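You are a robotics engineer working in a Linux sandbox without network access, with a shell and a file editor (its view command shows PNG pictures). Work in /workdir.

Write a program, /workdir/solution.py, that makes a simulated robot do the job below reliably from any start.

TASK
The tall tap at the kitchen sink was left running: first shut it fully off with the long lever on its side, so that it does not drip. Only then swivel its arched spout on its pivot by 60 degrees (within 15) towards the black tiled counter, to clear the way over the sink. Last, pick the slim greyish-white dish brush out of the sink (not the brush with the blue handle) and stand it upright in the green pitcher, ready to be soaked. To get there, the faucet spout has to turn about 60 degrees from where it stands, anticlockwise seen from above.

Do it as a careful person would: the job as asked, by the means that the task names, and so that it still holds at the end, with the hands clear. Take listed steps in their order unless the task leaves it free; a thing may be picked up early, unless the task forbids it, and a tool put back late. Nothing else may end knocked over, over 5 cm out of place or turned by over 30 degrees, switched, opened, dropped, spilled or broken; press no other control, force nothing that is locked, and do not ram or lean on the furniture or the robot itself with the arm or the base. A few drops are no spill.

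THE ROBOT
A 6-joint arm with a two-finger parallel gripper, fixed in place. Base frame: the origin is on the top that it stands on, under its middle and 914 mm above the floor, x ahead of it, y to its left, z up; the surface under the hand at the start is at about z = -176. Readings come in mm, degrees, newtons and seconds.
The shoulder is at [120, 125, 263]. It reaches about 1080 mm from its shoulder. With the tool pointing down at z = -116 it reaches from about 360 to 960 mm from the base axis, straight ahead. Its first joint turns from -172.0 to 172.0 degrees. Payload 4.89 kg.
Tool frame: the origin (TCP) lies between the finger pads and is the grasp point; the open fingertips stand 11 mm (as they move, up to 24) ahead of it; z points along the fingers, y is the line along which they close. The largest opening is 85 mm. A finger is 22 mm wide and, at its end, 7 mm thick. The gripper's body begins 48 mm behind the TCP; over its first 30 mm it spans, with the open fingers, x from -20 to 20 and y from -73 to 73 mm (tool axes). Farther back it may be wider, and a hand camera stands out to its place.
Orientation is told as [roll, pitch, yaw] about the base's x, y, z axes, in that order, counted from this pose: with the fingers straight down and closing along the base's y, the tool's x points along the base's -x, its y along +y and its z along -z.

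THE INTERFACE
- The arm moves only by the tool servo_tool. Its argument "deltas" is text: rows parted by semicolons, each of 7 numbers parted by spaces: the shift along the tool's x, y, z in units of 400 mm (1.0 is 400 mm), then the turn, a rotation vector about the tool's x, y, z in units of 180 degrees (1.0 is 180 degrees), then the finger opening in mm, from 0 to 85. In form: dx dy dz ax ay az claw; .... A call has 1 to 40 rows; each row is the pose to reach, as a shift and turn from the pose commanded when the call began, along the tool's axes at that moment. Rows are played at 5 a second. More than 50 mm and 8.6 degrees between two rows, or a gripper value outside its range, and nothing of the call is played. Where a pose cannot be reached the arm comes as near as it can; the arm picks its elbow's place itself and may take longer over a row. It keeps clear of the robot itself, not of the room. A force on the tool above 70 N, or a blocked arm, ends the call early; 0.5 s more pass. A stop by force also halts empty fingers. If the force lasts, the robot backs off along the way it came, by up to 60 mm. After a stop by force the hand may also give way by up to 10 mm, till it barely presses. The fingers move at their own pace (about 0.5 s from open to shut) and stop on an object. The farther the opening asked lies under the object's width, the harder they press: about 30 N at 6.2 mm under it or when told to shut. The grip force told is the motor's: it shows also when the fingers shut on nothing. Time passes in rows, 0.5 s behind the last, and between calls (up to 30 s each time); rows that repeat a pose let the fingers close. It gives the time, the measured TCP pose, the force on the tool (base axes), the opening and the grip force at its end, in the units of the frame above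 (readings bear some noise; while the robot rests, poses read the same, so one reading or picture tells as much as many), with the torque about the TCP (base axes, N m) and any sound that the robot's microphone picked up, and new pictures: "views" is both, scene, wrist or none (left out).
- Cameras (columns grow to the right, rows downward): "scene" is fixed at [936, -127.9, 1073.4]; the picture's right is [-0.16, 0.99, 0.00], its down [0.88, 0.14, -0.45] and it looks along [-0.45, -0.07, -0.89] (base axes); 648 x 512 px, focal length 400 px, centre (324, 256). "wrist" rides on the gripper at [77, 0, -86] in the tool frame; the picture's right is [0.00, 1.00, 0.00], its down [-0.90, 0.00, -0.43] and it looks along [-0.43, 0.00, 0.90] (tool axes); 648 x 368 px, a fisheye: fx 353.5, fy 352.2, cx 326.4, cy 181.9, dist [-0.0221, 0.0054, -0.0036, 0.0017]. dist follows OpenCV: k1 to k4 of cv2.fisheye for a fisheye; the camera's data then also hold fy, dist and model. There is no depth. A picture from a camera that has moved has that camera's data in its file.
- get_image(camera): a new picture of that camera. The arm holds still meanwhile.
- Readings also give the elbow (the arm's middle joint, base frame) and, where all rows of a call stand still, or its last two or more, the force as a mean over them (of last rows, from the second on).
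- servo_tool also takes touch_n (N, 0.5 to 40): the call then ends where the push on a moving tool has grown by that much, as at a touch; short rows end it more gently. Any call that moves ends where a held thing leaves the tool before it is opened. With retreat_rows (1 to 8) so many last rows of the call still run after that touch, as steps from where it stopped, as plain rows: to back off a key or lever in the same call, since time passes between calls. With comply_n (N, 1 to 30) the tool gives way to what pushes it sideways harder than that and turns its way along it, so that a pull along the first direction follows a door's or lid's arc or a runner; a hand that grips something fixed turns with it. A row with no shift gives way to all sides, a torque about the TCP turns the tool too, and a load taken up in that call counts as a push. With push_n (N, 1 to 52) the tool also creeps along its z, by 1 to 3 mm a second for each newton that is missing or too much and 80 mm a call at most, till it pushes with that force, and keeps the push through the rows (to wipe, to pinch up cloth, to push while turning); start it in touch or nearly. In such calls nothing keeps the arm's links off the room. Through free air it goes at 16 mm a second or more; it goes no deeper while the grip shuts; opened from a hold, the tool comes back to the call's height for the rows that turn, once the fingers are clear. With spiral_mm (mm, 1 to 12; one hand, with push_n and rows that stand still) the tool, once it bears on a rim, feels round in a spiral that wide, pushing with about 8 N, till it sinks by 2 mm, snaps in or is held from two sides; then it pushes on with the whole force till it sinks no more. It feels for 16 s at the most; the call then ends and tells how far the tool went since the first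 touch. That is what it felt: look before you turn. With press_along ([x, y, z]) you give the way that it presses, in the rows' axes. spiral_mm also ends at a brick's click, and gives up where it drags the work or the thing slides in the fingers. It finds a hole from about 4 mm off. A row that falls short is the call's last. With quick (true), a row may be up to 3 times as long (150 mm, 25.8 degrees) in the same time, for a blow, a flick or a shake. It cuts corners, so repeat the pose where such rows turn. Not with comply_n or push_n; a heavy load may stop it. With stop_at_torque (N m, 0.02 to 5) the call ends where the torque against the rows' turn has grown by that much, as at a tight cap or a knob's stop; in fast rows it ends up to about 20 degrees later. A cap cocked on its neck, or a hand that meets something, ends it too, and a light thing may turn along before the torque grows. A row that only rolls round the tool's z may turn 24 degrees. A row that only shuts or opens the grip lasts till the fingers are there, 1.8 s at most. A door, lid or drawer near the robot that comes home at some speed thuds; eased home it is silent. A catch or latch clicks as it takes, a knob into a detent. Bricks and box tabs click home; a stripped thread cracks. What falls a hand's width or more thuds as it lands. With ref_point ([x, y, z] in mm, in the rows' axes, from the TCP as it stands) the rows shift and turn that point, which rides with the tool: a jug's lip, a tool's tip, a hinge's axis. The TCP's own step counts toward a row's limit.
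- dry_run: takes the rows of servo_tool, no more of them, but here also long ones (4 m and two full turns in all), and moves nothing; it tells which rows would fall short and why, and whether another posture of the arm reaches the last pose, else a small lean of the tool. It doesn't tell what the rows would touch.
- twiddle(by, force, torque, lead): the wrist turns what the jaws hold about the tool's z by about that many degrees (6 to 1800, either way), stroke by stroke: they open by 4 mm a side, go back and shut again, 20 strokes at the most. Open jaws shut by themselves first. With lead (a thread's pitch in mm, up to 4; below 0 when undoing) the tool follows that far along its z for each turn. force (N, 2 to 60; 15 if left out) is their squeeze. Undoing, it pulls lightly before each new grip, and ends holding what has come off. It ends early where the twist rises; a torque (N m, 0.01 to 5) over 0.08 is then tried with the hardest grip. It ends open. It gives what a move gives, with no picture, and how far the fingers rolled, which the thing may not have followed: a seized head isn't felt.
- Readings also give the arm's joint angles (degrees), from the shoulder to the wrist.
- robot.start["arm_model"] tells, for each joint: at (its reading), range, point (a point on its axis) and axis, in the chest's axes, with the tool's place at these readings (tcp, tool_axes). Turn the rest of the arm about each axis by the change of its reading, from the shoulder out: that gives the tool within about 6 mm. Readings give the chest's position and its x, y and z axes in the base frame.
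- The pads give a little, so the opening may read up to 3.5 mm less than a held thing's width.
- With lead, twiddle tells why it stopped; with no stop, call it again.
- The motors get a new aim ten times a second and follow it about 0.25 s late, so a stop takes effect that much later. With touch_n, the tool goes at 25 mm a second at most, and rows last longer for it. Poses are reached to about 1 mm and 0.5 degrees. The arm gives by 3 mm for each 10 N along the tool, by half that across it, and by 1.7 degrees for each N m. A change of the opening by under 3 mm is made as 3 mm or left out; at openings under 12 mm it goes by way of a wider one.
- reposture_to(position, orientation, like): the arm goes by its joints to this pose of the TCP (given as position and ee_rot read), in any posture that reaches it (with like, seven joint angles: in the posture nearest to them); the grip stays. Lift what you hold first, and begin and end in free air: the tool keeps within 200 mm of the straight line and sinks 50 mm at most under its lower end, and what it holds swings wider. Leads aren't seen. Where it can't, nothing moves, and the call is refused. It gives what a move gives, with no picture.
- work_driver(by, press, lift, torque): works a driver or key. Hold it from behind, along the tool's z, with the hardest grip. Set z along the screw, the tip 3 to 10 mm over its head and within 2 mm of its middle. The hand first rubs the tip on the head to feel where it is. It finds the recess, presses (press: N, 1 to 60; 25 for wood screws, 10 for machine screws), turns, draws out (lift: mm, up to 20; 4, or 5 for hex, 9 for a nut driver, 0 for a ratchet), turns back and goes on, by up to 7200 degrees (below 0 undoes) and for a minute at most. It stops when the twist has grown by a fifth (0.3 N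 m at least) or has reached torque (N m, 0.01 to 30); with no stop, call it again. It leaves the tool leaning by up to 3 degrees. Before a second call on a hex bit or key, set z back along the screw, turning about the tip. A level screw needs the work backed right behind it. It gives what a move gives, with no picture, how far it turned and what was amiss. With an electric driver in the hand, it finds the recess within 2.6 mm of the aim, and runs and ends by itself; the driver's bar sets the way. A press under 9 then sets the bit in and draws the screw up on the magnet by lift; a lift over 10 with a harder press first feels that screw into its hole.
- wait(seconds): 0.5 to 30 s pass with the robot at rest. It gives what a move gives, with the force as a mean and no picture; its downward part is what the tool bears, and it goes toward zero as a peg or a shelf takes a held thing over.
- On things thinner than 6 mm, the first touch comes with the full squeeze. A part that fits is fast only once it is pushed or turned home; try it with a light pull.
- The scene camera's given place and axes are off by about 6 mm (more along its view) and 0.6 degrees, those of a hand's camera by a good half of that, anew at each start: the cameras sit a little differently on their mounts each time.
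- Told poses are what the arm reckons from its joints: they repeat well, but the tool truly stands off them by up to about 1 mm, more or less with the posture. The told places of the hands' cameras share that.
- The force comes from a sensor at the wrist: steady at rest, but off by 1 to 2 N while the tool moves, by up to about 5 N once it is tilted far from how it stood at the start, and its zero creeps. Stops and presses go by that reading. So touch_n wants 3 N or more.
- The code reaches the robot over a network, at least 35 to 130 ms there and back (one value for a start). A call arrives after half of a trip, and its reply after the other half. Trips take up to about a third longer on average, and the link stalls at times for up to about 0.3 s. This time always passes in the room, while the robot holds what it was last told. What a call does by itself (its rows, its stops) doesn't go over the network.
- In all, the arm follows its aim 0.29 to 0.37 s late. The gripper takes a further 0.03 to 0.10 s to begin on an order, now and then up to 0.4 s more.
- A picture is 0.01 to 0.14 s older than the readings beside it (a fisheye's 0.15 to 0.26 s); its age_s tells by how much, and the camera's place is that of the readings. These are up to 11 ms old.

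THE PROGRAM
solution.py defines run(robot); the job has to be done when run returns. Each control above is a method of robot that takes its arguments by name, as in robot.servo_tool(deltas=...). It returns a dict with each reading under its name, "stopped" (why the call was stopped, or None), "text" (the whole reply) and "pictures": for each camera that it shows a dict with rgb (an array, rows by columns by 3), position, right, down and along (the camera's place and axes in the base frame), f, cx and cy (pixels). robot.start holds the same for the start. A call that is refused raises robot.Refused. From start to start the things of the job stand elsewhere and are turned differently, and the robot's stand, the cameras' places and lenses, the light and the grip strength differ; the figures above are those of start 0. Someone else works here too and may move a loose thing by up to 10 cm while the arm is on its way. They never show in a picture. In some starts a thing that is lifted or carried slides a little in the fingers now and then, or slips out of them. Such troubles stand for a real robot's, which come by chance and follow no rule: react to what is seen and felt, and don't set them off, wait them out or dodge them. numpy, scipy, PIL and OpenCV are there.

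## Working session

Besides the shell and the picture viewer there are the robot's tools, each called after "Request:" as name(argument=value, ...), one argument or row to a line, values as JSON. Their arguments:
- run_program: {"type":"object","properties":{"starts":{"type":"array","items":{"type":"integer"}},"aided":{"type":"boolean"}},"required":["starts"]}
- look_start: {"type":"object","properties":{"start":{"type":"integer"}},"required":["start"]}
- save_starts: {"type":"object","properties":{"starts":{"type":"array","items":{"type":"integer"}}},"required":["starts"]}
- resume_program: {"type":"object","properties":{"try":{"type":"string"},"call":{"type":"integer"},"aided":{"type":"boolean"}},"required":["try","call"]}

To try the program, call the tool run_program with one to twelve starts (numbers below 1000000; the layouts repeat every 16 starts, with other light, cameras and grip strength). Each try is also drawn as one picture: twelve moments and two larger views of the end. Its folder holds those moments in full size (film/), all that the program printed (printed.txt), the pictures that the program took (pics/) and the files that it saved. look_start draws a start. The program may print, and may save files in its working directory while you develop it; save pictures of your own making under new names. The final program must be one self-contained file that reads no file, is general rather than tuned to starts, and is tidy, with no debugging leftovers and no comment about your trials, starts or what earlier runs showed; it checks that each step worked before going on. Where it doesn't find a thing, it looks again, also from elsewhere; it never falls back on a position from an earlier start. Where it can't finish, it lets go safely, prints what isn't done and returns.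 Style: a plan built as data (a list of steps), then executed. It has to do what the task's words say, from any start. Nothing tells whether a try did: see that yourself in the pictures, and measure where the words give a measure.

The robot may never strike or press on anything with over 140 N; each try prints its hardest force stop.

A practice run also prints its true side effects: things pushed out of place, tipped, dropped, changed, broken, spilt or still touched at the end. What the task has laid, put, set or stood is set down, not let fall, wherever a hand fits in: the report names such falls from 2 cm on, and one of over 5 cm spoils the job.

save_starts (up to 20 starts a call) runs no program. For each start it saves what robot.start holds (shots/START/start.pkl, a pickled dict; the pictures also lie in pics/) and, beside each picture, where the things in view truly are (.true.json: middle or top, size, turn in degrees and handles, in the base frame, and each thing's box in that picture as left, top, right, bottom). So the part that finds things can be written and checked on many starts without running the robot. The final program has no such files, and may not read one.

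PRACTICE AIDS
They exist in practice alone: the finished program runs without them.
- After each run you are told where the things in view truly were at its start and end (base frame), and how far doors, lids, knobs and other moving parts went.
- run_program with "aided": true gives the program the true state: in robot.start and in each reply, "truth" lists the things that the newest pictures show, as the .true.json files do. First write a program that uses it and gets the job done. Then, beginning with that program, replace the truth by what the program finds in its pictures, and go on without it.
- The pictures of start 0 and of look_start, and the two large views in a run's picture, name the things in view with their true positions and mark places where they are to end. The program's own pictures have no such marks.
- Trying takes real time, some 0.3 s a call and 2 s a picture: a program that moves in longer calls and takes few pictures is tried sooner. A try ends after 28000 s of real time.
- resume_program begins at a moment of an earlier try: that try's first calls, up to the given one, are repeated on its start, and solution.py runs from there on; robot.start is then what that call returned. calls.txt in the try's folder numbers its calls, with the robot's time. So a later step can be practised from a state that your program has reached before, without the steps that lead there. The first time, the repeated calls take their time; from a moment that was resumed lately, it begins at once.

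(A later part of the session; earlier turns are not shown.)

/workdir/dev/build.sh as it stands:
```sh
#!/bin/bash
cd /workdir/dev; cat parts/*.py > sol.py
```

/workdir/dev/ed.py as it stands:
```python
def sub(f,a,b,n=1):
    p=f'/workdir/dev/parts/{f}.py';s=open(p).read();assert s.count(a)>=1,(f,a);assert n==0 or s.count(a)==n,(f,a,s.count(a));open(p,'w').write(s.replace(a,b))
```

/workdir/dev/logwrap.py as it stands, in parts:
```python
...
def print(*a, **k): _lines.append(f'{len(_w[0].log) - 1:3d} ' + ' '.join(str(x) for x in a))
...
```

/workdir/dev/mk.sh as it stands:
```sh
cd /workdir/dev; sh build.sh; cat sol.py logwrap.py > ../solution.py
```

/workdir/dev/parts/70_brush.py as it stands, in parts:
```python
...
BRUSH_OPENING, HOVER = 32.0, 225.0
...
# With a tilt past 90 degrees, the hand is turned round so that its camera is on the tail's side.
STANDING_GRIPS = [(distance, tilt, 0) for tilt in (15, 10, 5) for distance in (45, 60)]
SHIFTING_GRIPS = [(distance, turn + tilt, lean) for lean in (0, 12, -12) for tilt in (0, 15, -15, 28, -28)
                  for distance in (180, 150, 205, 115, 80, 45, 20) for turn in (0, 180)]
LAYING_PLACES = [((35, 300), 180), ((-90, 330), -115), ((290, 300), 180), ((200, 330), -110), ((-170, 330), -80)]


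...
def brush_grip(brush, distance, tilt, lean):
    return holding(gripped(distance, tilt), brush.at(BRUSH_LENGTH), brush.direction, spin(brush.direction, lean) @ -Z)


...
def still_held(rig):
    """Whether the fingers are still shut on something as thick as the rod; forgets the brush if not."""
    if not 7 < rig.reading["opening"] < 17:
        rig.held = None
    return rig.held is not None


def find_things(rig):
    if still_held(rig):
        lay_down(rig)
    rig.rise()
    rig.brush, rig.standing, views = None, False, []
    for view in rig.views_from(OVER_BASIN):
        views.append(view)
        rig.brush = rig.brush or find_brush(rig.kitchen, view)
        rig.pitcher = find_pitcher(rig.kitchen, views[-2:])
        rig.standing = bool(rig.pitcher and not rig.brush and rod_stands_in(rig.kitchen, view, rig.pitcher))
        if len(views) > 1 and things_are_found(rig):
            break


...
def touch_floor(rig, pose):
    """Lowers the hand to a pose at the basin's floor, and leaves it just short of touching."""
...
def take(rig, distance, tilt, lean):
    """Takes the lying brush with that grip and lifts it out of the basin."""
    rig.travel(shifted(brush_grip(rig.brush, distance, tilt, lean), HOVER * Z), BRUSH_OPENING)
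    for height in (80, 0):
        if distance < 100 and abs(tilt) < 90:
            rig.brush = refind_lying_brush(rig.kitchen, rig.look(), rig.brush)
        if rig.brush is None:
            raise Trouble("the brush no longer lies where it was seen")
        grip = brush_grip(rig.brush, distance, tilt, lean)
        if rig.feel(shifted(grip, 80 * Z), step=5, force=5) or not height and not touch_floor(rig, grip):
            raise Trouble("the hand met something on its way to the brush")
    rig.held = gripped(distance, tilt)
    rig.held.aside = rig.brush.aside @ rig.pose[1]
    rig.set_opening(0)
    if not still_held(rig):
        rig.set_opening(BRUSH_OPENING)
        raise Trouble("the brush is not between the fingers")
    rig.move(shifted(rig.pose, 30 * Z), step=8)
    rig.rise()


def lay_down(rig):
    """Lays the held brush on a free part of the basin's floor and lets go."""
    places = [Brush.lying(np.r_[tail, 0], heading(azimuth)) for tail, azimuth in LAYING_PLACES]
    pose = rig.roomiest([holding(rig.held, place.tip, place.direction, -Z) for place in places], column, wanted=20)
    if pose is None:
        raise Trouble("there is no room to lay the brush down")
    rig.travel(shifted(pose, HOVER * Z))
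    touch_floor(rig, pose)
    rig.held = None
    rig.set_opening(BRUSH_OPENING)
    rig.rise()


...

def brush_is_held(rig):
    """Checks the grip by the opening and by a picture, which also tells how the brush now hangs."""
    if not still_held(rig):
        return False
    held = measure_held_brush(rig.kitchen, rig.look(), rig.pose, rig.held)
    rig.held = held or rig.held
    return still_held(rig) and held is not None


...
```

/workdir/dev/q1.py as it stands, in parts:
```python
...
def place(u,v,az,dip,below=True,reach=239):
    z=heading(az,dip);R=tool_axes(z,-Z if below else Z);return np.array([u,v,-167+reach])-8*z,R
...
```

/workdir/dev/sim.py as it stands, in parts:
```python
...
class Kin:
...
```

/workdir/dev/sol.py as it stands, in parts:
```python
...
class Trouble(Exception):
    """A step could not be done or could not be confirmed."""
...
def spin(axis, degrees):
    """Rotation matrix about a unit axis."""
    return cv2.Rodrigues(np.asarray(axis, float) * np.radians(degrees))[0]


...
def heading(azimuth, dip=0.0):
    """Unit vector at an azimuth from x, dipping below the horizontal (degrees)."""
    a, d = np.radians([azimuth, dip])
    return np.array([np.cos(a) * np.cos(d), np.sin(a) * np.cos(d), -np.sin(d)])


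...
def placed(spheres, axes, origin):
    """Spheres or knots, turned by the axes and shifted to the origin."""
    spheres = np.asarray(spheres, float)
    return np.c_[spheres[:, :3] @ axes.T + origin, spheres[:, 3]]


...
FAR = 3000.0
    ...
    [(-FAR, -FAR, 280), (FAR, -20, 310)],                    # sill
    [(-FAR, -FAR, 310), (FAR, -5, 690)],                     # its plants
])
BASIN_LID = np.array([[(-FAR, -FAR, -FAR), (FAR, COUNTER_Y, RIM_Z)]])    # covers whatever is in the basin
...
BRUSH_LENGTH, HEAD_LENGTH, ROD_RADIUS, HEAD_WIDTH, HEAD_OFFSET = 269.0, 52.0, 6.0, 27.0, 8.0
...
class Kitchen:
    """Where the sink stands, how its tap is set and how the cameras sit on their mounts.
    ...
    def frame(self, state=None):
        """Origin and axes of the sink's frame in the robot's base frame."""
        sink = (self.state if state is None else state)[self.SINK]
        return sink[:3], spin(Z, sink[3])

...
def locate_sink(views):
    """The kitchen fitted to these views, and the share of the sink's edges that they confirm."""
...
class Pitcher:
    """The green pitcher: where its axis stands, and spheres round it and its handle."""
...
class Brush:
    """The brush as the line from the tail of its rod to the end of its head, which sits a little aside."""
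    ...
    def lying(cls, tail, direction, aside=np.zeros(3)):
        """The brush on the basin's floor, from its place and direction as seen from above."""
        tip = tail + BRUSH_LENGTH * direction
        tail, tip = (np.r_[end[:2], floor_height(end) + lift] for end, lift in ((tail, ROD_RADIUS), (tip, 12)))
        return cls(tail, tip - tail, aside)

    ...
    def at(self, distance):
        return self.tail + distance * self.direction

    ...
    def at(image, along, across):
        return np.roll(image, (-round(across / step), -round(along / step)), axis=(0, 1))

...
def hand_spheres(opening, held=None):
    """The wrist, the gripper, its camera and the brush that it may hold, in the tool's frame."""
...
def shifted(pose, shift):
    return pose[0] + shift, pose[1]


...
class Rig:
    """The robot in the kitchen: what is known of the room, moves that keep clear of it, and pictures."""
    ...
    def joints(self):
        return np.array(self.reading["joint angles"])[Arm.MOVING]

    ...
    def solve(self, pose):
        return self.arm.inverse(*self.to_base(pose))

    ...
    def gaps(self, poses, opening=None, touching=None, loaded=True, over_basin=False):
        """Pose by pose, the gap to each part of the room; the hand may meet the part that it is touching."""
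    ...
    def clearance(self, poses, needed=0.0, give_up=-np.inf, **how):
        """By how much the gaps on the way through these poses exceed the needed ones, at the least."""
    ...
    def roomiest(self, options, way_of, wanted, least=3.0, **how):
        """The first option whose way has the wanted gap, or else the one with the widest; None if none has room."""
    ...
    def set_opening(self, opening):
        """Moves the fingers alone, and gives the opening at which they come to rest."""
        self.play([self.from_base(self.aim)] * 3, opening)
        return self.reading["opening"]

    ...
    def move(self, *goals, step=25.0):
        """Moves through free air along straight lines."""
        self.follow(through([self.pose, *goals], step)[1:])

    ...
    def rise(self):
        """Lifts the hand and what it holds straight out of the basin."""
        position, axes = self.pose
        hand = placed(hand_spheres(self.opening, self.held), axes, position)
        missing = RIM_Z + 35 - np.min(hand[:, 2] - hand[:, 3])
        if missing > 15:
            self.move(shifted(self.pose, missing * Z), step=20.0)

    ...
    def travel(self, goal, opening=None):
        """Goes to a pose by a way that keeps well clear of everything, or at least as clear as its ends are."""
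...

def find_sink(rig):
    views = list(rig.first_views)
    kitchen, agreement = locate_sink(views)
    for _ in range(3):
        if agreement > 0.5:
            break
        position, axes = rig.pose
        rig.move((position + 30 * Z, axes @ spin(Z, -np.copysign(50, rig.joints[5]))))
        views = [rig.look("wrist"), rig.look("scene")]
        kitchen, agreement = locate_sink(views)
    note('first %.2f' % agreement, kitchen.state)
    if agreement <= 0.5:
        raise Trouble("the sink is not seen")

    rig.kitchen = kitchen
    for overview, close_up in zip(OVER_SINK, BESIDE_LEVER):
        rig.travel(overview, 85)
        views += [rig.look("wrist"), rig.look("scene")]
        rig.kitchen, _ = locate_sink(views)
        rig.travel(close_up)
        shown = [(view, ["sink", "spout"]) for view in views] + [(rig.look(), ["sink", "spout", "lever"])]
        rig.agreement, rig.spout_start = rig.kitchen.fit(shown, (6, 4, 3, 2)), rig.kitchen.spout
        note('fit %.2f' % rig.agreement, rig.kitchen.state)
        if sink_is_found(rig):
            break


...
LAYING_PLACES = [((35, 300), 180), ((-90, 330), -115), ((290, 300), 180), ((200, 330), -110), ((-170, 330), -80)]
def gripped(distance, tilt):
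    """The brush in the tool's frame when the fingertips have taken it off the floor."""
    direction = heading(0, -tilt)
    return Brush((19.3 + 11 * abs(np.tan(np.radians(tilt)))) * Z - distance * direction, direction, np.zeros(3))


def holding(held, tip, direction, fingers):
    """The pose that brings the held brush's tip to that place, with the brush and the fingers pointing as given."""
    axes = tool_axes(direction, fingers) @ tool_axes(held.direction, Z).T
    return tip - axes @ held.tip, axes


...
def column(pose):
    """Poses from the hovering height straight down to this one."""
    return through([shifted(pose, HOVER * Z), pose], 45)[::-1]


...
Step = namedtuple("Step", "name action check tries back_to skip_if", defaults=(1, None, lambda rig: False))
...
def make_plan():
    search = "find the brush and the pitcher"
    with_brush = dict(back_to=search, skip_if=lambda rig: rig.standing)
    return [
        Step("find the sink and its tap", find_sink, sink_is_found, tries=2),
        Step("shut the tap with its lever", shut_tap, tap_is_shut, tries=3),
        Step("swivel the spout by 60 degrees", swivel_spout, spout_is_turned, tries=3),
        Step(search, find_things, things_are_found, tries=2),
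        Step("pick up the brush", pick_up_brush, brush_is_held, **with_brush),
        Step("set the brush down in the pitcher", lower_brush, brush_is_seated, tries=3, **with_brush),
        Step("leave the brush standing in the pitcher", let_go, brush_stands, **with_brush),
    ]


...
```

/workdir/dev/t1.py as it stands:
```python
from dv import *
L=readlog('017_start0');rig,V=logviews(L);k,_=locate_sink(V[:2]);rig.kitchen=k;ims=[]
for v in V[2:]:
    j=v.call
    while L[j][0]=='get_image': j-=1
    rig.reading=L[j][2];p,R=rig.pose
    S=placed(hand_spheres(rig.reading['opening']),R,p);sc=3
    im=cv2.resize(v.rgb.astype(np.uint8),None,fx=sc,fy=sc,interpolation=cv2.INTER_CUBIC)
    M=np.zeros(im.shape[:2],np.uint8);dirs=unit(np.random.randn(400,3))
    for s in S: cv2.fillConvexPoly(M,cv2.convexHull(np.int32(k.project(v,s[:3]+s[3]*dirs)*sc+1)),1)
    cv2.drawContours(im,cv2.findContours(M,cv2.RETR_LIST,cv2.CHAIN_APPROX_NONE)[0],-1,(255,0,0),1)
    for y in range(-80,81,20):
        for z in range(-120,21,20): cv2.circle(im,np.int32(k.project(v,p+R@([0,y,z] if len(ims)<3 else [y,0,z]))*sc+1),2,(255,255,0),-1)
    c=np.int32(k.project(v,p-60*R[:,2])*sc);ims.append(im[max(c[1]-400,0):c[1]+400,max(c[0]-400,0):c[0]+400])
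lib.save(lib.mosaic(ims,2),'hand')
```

View /workdir/pics/hand.png

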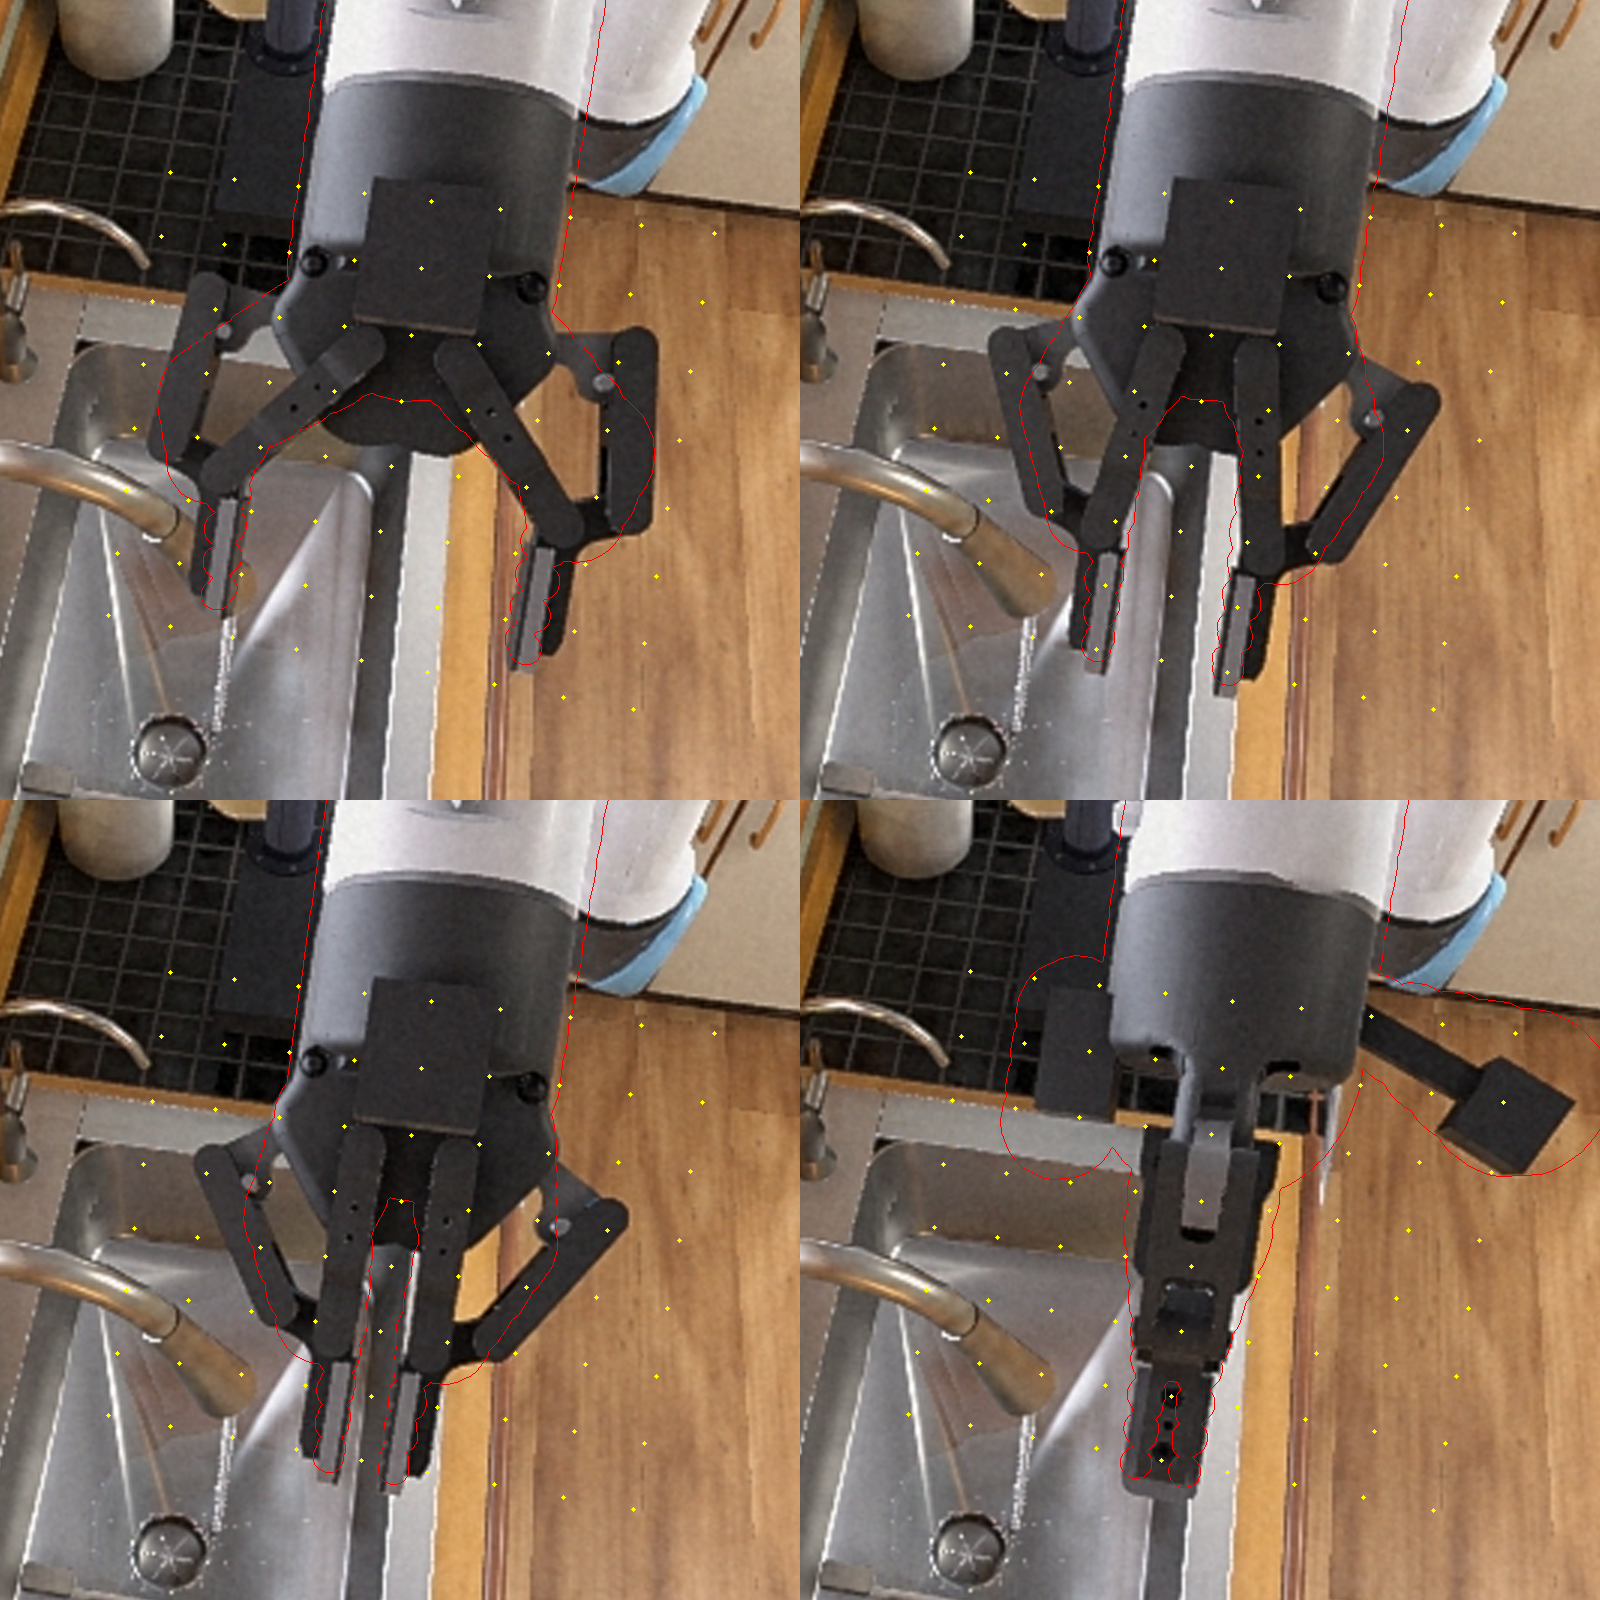

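```bash
cd /workdir/dev; cat > e1.py <<'E'
from ed import sub
sub('40_arm','''    tubes = [[(0, 0, -262, 41), (0, 0, -100, 40)],
             [(40, 0, -120, 12), (83, 0, -103, 24)],
             [(-46, 0, -110, 18), (-46, 0, -78, 18)]]
    for side in (-1, 1):
        tubes.append([(0, side * 20, -80, 22), (0, side * (22 + 0.75 * half), -52, 20),
                      (0, side * (half + 12), tip - 45, 14)])
        tubes += [[(edge, side * (half + 5), tip - 35, 6), (edge, side * (half + 3.5), tip - 4.5, 4.5)]
                  for edge in (-7, 7)]
''','''    tubes = [[(0, 0, -262, 41), (0, 0, -100, 40), (0, 0, -72, 24)],
             [(40, 0, -118, 9), (83, 0, -100, 22)],
             [(-44, 0, -108, 19), (-44, 0, -84, 19)]]
    for side in (-1, 1):
        finger = [(35, -82, 8), (54.5 + 0.2 * half, -63 - 0.53 * half, 9), (half + 23, tip - 52, 9),
                  (half + 7, tip - 40, 7), (half + 6.5, tip - 10, 6.5), (half + 3.5, tip - 4, 4)]
        tubes += [[(edge, side * y, z, radius) for y, z, radius in finger] for edge in (-7, 7)]
        tubes.append([(0, side * 16, -72, 20), (0, side * (half + 10), tip - 52, 16)])
''')
E
python e1.py; sh mk.sh; python t1.py; cat ../runs/009_start7/notes.txt | cut -c1-150 | tail -22
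cat > t2.py <<'E'
from sim import *
st=7
r=Kin(st,True);rig=Rig(r);fr=lib.frame(st);rig.kitchen=Kitchen(fr[0],fr[1],np.degrees(fr[2]));rig.kitchen.state[4:6]=0,58
rig.pitcher=Pitcher((197,315),[5]);rig.opening=0
for g in ((180,0),(150,0),(205,0),(180,180),(150,180)):
    rig.held=gripped(*g)
    for tail,az in LAYING_PLACES:
        pl=Brush.lying(np.r_[tail,0],heading(az));pose=holding(rig.held,pl.tip,pl.direction,-Z)
        G=list(rig.gaps(column(pose)))
        print(g,tail,az,rig.solve(pose),np.min(G,0).round() if np.isfinite(G[-1][0]) else None)
E
python t2.py
```

```text
(180, 0) (35, 300) 180 [-30.8  59.2 130.2 187.8  90.9 -30.8] [ 39. 136.  47. 357. 233. 231. 221. 179. 158. 104.  10.  32. 178. 167.  98.]
(180, 0) (-90, 330) -115 [ -46.8   59.1  127.   186.8   91.5 -111.8] [ 70.  19.  37. 480. 139. 151. 136. 101.  79.  94. -13.  -3.  65. 164. 221.]
(180, 0) (290, 300) 180 [-19.3  64.7  89.3 153.4  90.2 -19.3] [ 39. 108. 266. 102. 202. 214. 198. 156. 141. 113. 110.  62. 114. 290. -51.]
(180, 0) (200, 330) -110 [-28.4  68.6  77.7 146.5  91.7 -98.4] [ 70.  10. 271. 190.  95. 107.  91.  49.  34.  52.   3.  -6.   9. 292. -61.]
(180, 0) (-170, 330) -80 [ -45.8   58.9  123.2  183.7   91.1 -145.8] [ 70.  -1.  38. 470. 119. 131. 117.  94.  79.  95. -31.   5.  38. 175. 247.]
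(150, 0) (35, 300) 180 [-28.8  58.7 125.9 183.   90.9 -28.7] [ 39. 131.  63. 357. 227. 239. 223. 181. 166. 111.  11.  20. 164. 190.  98.]
(150, 0) (-90, 330) -115 [ -43.    59.3  127.2  186.9   91.5 -108. ] [ 70.  28.  37. 480. 148. 160. 159. 117.  96.  96. -24.  14.  88. 172. 221.]
(150, 0) (290, 300) 180 [-18.5  66.7  83.3 149.3  90.2 -18.5] [ 39. 106. 290. 102. 200. 212. 196. 154. 139. 109. 105.  72. 114. 291. -54.]
(150, 0) (200, 330) -110 [-26.1  68.8  77.3 146.3  91.7 -96.1] [ 70.  20. 282. 183. 116. 128. 112.  70.  55.  61.  22.  15.  32. 292. -61.]
(150, 0) (-170, 330) -80 [ -43.5   59.3  125.8  186.7   91.1 -143.6] [ 70.   8.  37. 476. 128. 140. 146. 112.  93.  95. -28.  22.  48. 175. 240.]
(205, 0) (35, 300) 180 [-32.7  60.  133.7 192.1  91.  -32.7] [ 39. 142.  41. 357. 237. 219. 216. 174. 146.  95.  11.  43. 189. 146.  98.]
(205, 0) (-90, 330) -115 [ -49.9   59.   126.7  186.4   91.5 -114.9] [ 70.  -4.  38. 480. 116. 128. 114.  88.  66.  90. -10. -26.  43. 158. 221.]
(205, 0) (290, 300) 180 [-20.1  63.3  94.1 156.7  90.3 -20. ] [ 39. 110. 243. 102. 204. 216. 200. 158. 143. 116. 118.  53. 116. 287. -51.]
(205, 0) (200, 330) -110 [ -30.4   68.4   77.9  146.6   91.7 -100.4] [ 70. -13. 262. 190.  77.  89.  73.  31.  16.  46.  -9. -24.  -8. 292. -61.]
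(205, 0) (-170, 330) -80 [ -47.5   58.8  120.8  181.2   91.  -147.5] [ 70. -26.  40. 466.  94. 106.  92.  75.  60.  96. -41.  -9.  13. 176. 256.]
(180, 180) (35, 300) 180 [-30.8  59.2 130.2 187.8  90.9 149.2] [ 39. 136.  47. 357. 233. 231. 221. 179. 158. 104.  10.  32. 178. 167.  98.]
(180, 180) (-90, 330) -115 [-46.8  59.1 127.  186.8  91.5  68.2] [ 70.  28.  37. 480. 148. 152. 143. 101.  79.  94. -13.  -3.  88. 164. 221.]
(180, 180) (290, 300) 180 [-19.3  64.7  89.3 153.4  90.2 160.7] [ 39. 108. 266. 102. 202. 214. 198. 156. 141. 113. 110.  62. 114. 290. -57.]
(180, 180) (200, 330) -110 [-28.4  68.6  77.7 146.5  91.7  81.6] [ 70.  20. 271. 190.  95. 107.  91.  49.  34.  52.   3.  -6.   9. 292. -61.]
(180, 180) (-170, 330) -80 [-45.8  58.9 123.2 183.7  91.1  34.2] [ 70.   8.  38. 470. 128. 140. 136.  94.  79.  95. -31.   5.  48. 175. 247.]
(150, 180) (35, 300) 180 [-28.8  58.7 125.9 183.   90.9 151.3] [ 39. 131.  63. 357. 227. 239. 223. 181. 166. 111.  11.  20. 164. 190.  98.]
(150, 180) (-90, 330) -115 [-43.   59.3 127.2 186.9  91.5  72. ] [ 70.  28.  37. 480. 148. 160. 159. 117.  96.  96. -24.  24.  88. 172. 221.]
(150, 180) (290, 300) 180 [-18.5  66.7  83.3 149.3  90.2 161.5] [ 39. 106. 290. 102. 200. 212. 196. 154. 139. 109. 105.  72. 114. 291. -51.]
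(150, 180) (200, 330) -110 [-26.1  68.8  77.3 146.3  91.7  83.9] [ 70.  20. 282. 183. 116. 128. 112.  70.  55.  61.  22.  15.  32. 292. -61.]
(150, 180) (-170, 330) -80 [-43.5  59.3 125.8 186.7  91.1  36.4] [ 70.   8.  37. 476. 128. 140. 154. 112.  93.  95. -28.  22.  48. 175. 240.]cat: ../runs/009_start7/notes.txt: No such file or directory
```

View /workdir/pics/hand.png

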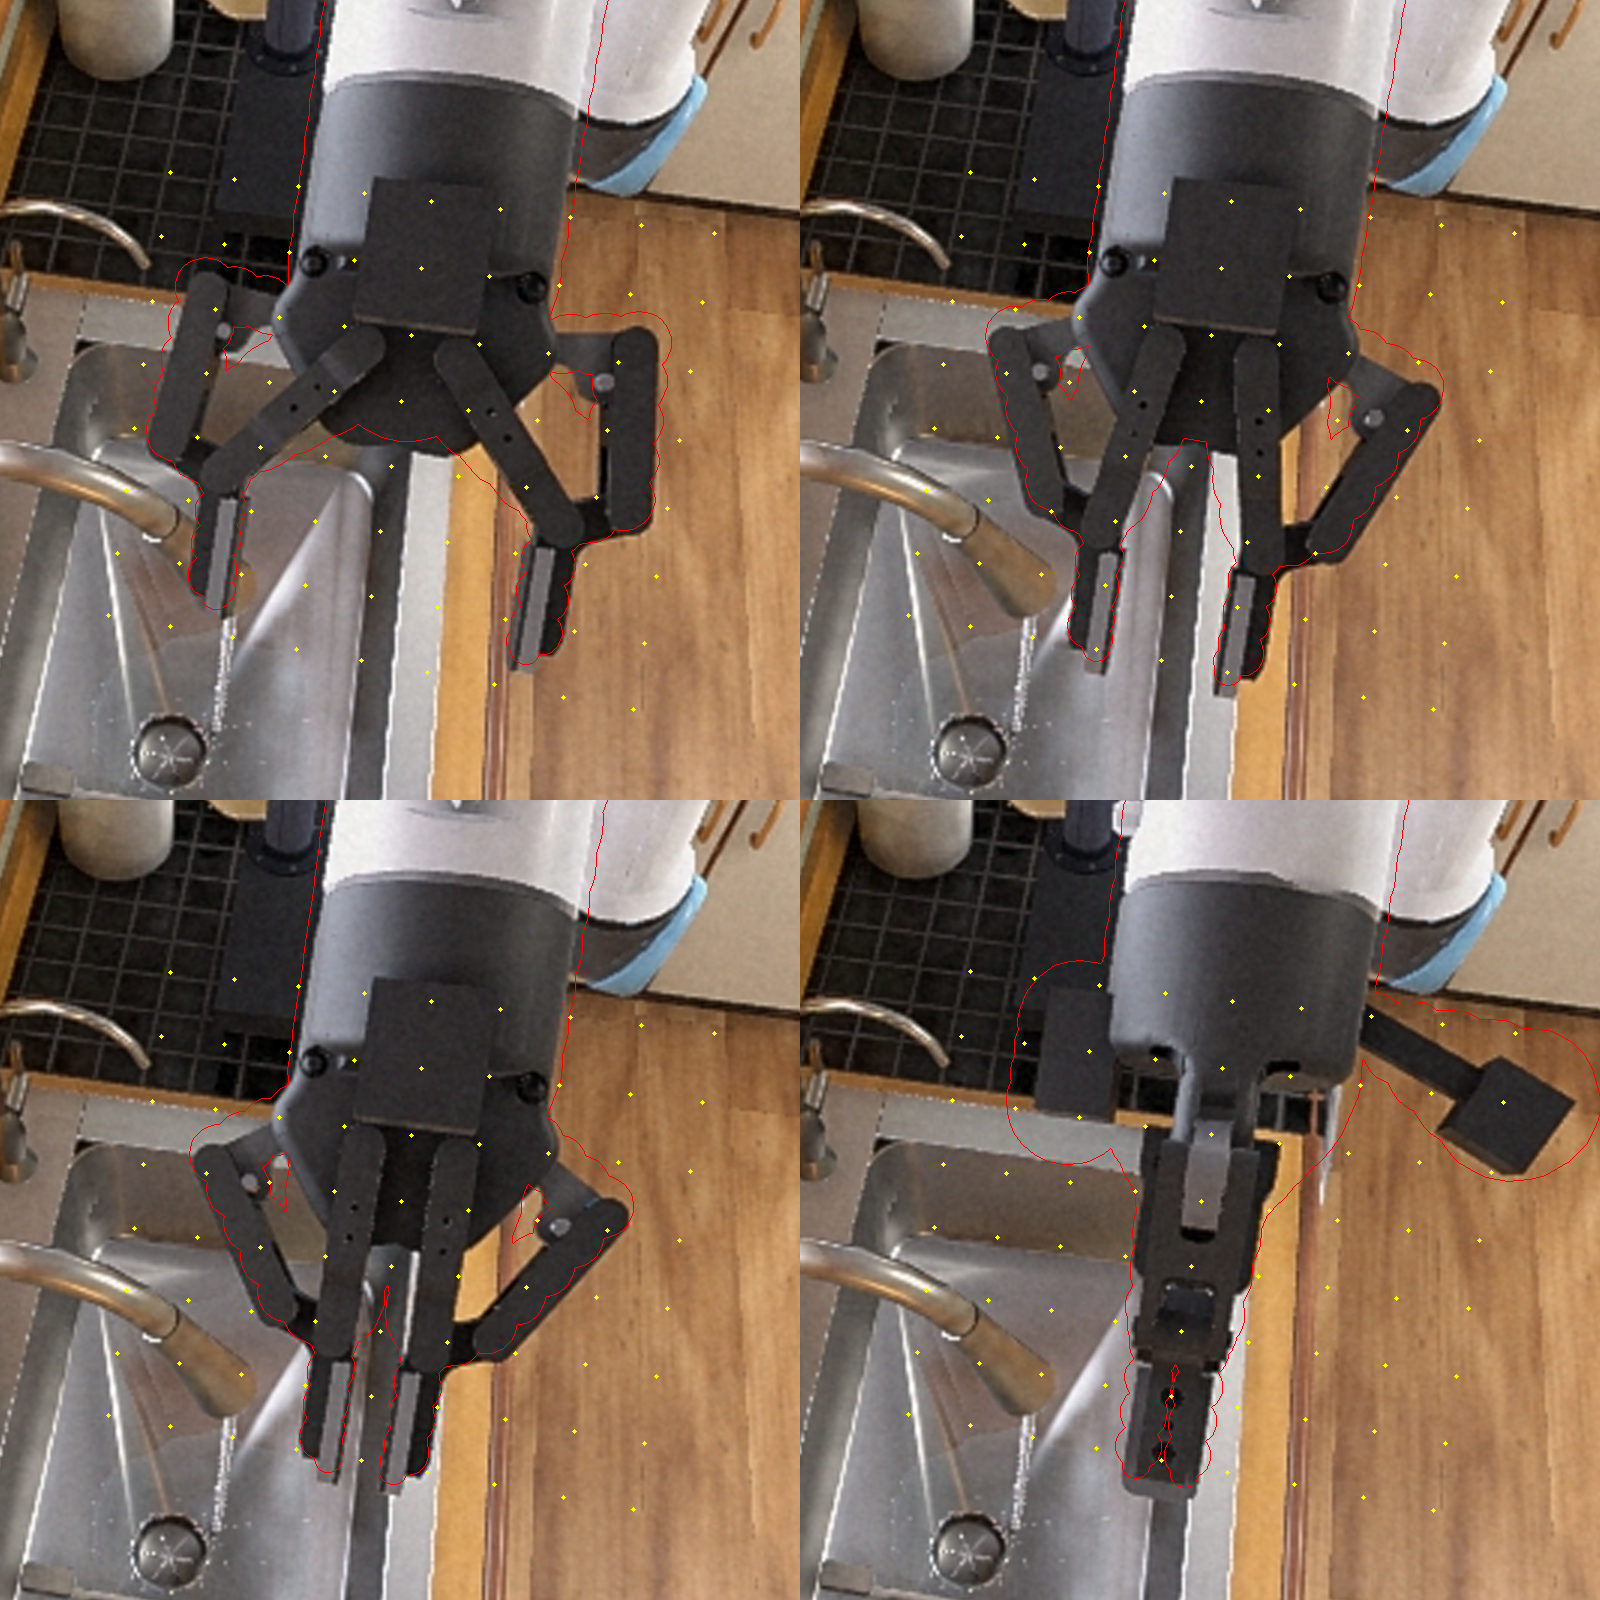

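```bash
cd /workdir/dev; cat > e1.py <<'E'
from ed import sub
sub('20_shapes','''    [(-FAR, -FAR, 310), (FAR, -5, 690)],                     # its plants
''','''    [(-FAR, -FAR, 310), (FAR, PLANTS_Y, PLANTS_Z)],          # its plants
''')
sub('20_shapes','''DRAIN =''','''PLANTS_Y, PLANTS_Z = -5.0, 690.0             # how far the plants on the sill reach out and up
DRAIN =''')
sub('60_tap','''def find_sink(rig):
    views = list(rig.first_views)
    kitchen, agreement = locate_sink(views)
    for _ in range(3):
        if agreement > 0.5:
            break
        position, axes = rig.pose
        rig.move((position + 30 * Z, axes @ spin(Z, -np.copysign(50, rig.joints[5]))))
''','''def rise_above_plants(rig):
    rig.move(shifted(rig.pose, max(PLANTS_Z + 35 - rig.pose[0][2], 0) * Z), step=15)


def leave_plants(rig):
    """Frees a hand that stands at the sill: upwards from among the leaves, backwards from their front."""
    position, axes = rig.pose
    hand = placed(hand_spheres(rig.opening), axes, position)
    missing = PLANTS_Y + 30 - np.min(hand[:, 1] - hand[:, 3])
    if position[1] < PLANTS_Y + 10:
        rise_above_plants(rig)
    elif missing > 0:
        back = -heading(rig.joints[0]) @ rig.kitchen.frame()[1]
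        rig.move(shifted(rig.pose, missing / max(back[1], 0.7) * back), step=15)


def find_sink(rig):
    views = list(rig.first_views)
    kitchen, agreement = locate_sink(views)
    for _ in range(3):
        if agreement > 0.5:
            break
        rise_above_plants(rig)
        position, axes = rig.pose
        rig.move((position, axes @ spin(Z, -np.copysign(50, rig.joints[5]))))
''')
sub('60_tap','''    rig.kitchen = kitchen
''','''    rig.kitchen = kitchen
    leave_plants(rig)
''')
sub('70_brush','''STANDING_GRIPS = [(distance, tilt, 0) for tilt in (15, 10, 5) for distance in (45, 60)]
''','''STANDING_GRIPS = [(45, 15, 0), (60, 15, 0), (45, 10, 0), (30, 15, 0)]
''')
sub('70_brush','''LAYING_PLACES = [((35, 300), 180), ((-90, 330), -115), ((290, 300), 180), ((200, 330), -110), ((-170, 330), -80)]
''','''LAYING_PLACES = [Brush.lying(np.array([x, y, 0.0]), heading(azimuth))
                 for azimuth, y in ((-110, 335), (-135, 330), (-160, 320), (180, 300), (-70, 335), (-45, 330))
                 for x in (90, 40, 140, -10, 190, 240, -60, 290)]
''')
sub('70_brush','''    if still_held(rig):
        lay_down(rig)
    rig.rise()
    rig.brush, rig.standing, views = None, False, []
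''','''    rig.brush, rig.standing, views = None, False, []
    if still_held(rig):
        lay_down(rig)
''')
sub('70_brush','''    rig.held.aside = rig.brush.aside @ rig.pose[1]
''','''    rig.held.aside, rig.brush = rig.brush.aside @ rig.pose[1], None
''')
s=open('parts/70_brush.py').read()
a=s.index('def lay_down');b=s.index('def brush_is_held')
s=s[:a]+'''def best_grip(rig, brush, grips, least=8.0):
    """The first of these grips that leaves the hand enough room at the lying brush, or None."""
    return rig.roomiest(grips, lambda grip: column(brush_grip(brush, *grip)), wanted=12, least=least,
                        opening=BRUSH_OPENING, loaded=False)


def lay_down(rig):
    """Lays the held brush where its tail can be reached, clear of the drain, and lets go."""
    places = (place for place in LAYING_PLACES if np.linalg.norm(place.at(BRUSH_LENGTH - 25) - DRAIN) > 80
              and best_grip(rig, place, STANDING_GRIPS[:1], least=18))
    pose = rig.roomiest((holding(rig.held, place.tip, place.direction, -Z) for place in places), column, wanted=18)
    if pose is None:
        raise Trouble("there is no room to lay the brush down")
    rig.travel(shifted(pose, HOVER * Z))
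    touch_floor(rig, pose)
    rig.held = None
    rig.set_opening(BRUSH_OPENING)
    rig.rise()


def shift_brush(rig):
    grip = best_grip(rig, rig.brush, SHIFTING_GRIPS, least=2)
    if grip is None:
        raise Trouble("there is no room for the hand at the brush")
    take(rig, *grip)
    find_things(rig)


def tail_is_free(rig):
    return bool(rig.standing or rig.brush and best_grip(rig, rig.brush, STANDING_GRIPS))


def pick_up_brush(rig):
    take(rig, *best_grip(rig, rig.brush, STANDING_GRIPS))


'''+s[b:]
open('parts/70_brush.py','w').write(s)
sub('80_plan','''        Step("pick up the brush"''','''        Step("make room for the hand at the brush's tail", shift_brush, tail_is_free,
             back_to=search, skip_if=tail_is_free),
        Step("pick up the brush"''')
E
python e1.py; sh mk.sh
cat > t2.py <<'E'
from sim import *
out=[];sol.note=lambda *a:out.append(a)
for st in (7,6):
  r=Kin(st,True);rig=Rig(r);fr=lib.frame(st);rig.kitchen=Kitchen(fr[0],fr[1],np.degrees(fr[2]));rig.kitchen.state[4:6]=0,58
  br=Brush.lying(np.array([89.,335,0]),heading(-90))
  for pc,h in (((197,315),5),((197,315),120),((190,250),-100),((222,151),75),((220,222),40),((238,251),180),((259,309),200),((170,150),0),((170,300),0)):
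    rig.pitcher=Pitcher(pc,[h]);rig.opening=0;rig.held=None
    g=best_grip(rig,br,STANDING_GRIPS);print(st,pc,h,out[-1],end=' ')
    if not g:
        g=best_grip(rig,br,SHIFTING_GRIPS,least=2);print(out[-1],end=' ')
        if g:
            rig.held=gripped(*g[:2]);t=time.time()
            places=[p for p in LAYING_PLACES if np.linalg.norm(p.at(BRUSH_LENGTH-25)-DRAIN)>80 and best_grip(rig,p,STANDING_GRIPS[:1],least=18)]
            p=rig.roomiest(places,lambda place:column(holding(rig.held,place.tip,place.direction,-Z)),wanted=18)
            print(len(places),out[-1],p and (p.tail,p.direction),'%.1f'%(time.time()-t),end='')
    print()
E
python t2.py
```

```text
7 (197, 315) 5 ('roomiest 8', '') ('roomiest 29', (150, 15, 0)) 8 ('roomiest 8', '') (array([ -60. ,  320. , -174.4]), array([-0.9, -0.3,  0. ])) 0.1
7 (197, 315) 120 ('roomiest 8', '') ('roomiest 29', (150, 15, 0)) 8 ('roomiest 8', '') (array([ -60. ,  320. , -174.4]), array([-0.9, -0.3,  0. ])) 0.1
7 (190, 250) -100 ('roomiest 8', '') ('roomiest 21', (20, 0, 12)) 9 ('roomiest 34', '') (array([  40. ,  330. , -173.9]), array([-0.7, -0.7,  0. ])) 0.1
7 (222, 151) 75 ('roomiest 14', (45, 15, 0)) 
7 (220, 222) 40 ('roomiest 14', (45, 15, 0)) 
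7 (238, 251) 180 ('roomiest 14', (45, 15, 0)) 
7 (259, 309) 200 ('roomiest 14', (45, 15, 0)) 
7 (170, 150) 0 ('roomiest 14', (45, 15, 0)) 
7 (170, 300) 0 ('roomiest 8', '') ('roomiest 14', (205, 28, 0)) 8 ('roomiest 8', '') (array([ -60. ,  320. , -174.4]), array([-0.9, -0.3,  0. ])) 0.1
6 (197, 315) 5 ('roomiest 8', '') ('roomiest 13', (115, 0, 0)) 8 ('roomiest 13', '') (array([ -10. ,  300. , -175.4]), array([-1.,  0.,  0.])) 0.1
6 (197, 315) 120 ('roomiest 8', '') ('roomiest 13', (115, 0, 0)) 8 ('roomiest 13', '') (array([ -10. ,  300. , -175.4]), array([-1.,  0.,  0.])) 0.1
6 (190, 250) -100 ('roomiest 8', '') ('roomiest 21', (20, 0, 12)) 9 ('roomiest 34', '') (array([  40. ,  330. , -173.9]), array([-0.7, -0.7,  0. ])) 0.1
6 (222, 151) 75 ('roomiest 14', (45, 15, 0)) 
6 (220, 222) 40 ('roomiest 14', (45, 15, 0)) 
6 (238, 251) 180 ('roomiest 14', (45, 15, 0)) 
6 (259, 309) 200 ('roomiest 14', (45, 15, 0)) 
6 (170, 150) 0 ('roomiest 14', (45, 15, 0)) 
6 (170, 300) 0 ('roomiest 8', '') ('roomiest 15', (180, 15, 0)) 8 ('roomiest 13', '') (array([ -10. ,  300. , -175.4]), array([-1.,  0.,  0.])) 0.1
```

```bash
cd /workdir/dev; cat > t2.py <<'E'
from sim import *
out=[];sol.note=lambda *a:out.append(a)
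for st in (7,):
  r=Kin(st,True);rig=Rig(r);fr=lib.frame(st);rig.kitchen=Kitchen(fr[0],fr[1],np.degrees(fr[2]));rig.kitchen.state[4:6]=0,58
  rig.pitcher=Pitcher((197,315),[5]);rig.opening=0
  xs=(-90,-60,-30,0,30,60,90)
  print(' '*12,*['%14d'%x for x in xs])
  for az,y in ((-45,350),(-60,345),(-75,335),(-90,330),(-105,335),(-120,345),(-135,350),(-160,345),(-160,320),(180,320),(180,300)):
    row=[]
    for x in xs:
        b=Brush.lying(np.array([x,y,0.]),heading(az));rig.held=None
        a=[rig.clearance(column(brush_grip(b,45,15,0)),opening=32)]
        for g in ((150,15),(115,0),(180,0)):
            rig.held=gripped(*g);a.append(rig.clearance(column(holding(rig.held,b.tip,b.direction,-Z))))
        row.append('%3d|%3d%4d%4d'%tuple(np.clip(a,-99,99)))
    print('%5d %4d '%(az,y),*row)
E
python t2.py
```

```text
                        -90            -60            -30              0             30             60             90
  -45  350    9| -5 -13 -18   9|  5   1  -4   8| 20  16   9   8| -1   4  -8   8|-27 -23 -19   4|-49 -49 -15 -18|-48 -60 -16
  -60  345   10|-16 -38 -58  10|-13 -24 -41  10|  1  -8 -26  10| 16   6 -13  10|  6   5   0  10|-13 -17  11 -14|-22 -31  10
  -75  335   15|-16 -40 -59  15|-26 -50 -70  15|-19 -35 -61  15| -2 -18 -47  15| 12  -3 -33   8| 17  10 -21 -20| 14   3  -8
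  -90  330   18|-14 -35 -53  18|-27 -45 -57  18|-30 -55 -56  18|-17 -38 -70  18| -1 -22 -60  10|  4  -6 -46 -17|  4   4 -33
 -105  335   15|-14 -33 -33  15|-12 -29 -53  15|-28 -43 -42  15|-23 -49 -59  15| -7 -32 -70  15|  8 -16 -61 -12| 17  -1 -46
 -120  345    9| -3 -18  -4  10| -4 -21 -25  10|-11 -17 -48  10|-18 -34 -45  10| -7 -35 -50  10|  7 -19 -68  -3| 22  -3 -55
 -135  350    6|  7   0  14   6|  8  -7  -1   7|  8  -7 -21   7| -4  -8 -35   8| -2 -22 -36   8|  9 -18 -39   8| 23  -3 -56
 -160  345   -1| -7  -7 -16  -1| 22  15  13  -1| 25  16  11  -1| 15  16   4  -1| 11   9   0  -1| 19   3   0   0| 32   9  -2
 -160  320   21| -7  -7 -15  23|  8   2  14  23|  8   0   5  23|  0   0  -6  23| -5  -6 -14  23|  1 -14 -15   4| 16  -6 -16
  180  320   11|-22 -22 -30  15|  7   7  -1  16| 19  19  19  16| 15  19  19  16| 11  19  19  16| 19  12  19   0| 19  17  19
  180  300   -2|-22 -22 -30   0|  7   7   0  13| 10  10  17  27|  2  10  12  36| -3   6  10  29|  5  -2  11   1| 19   3  10
```

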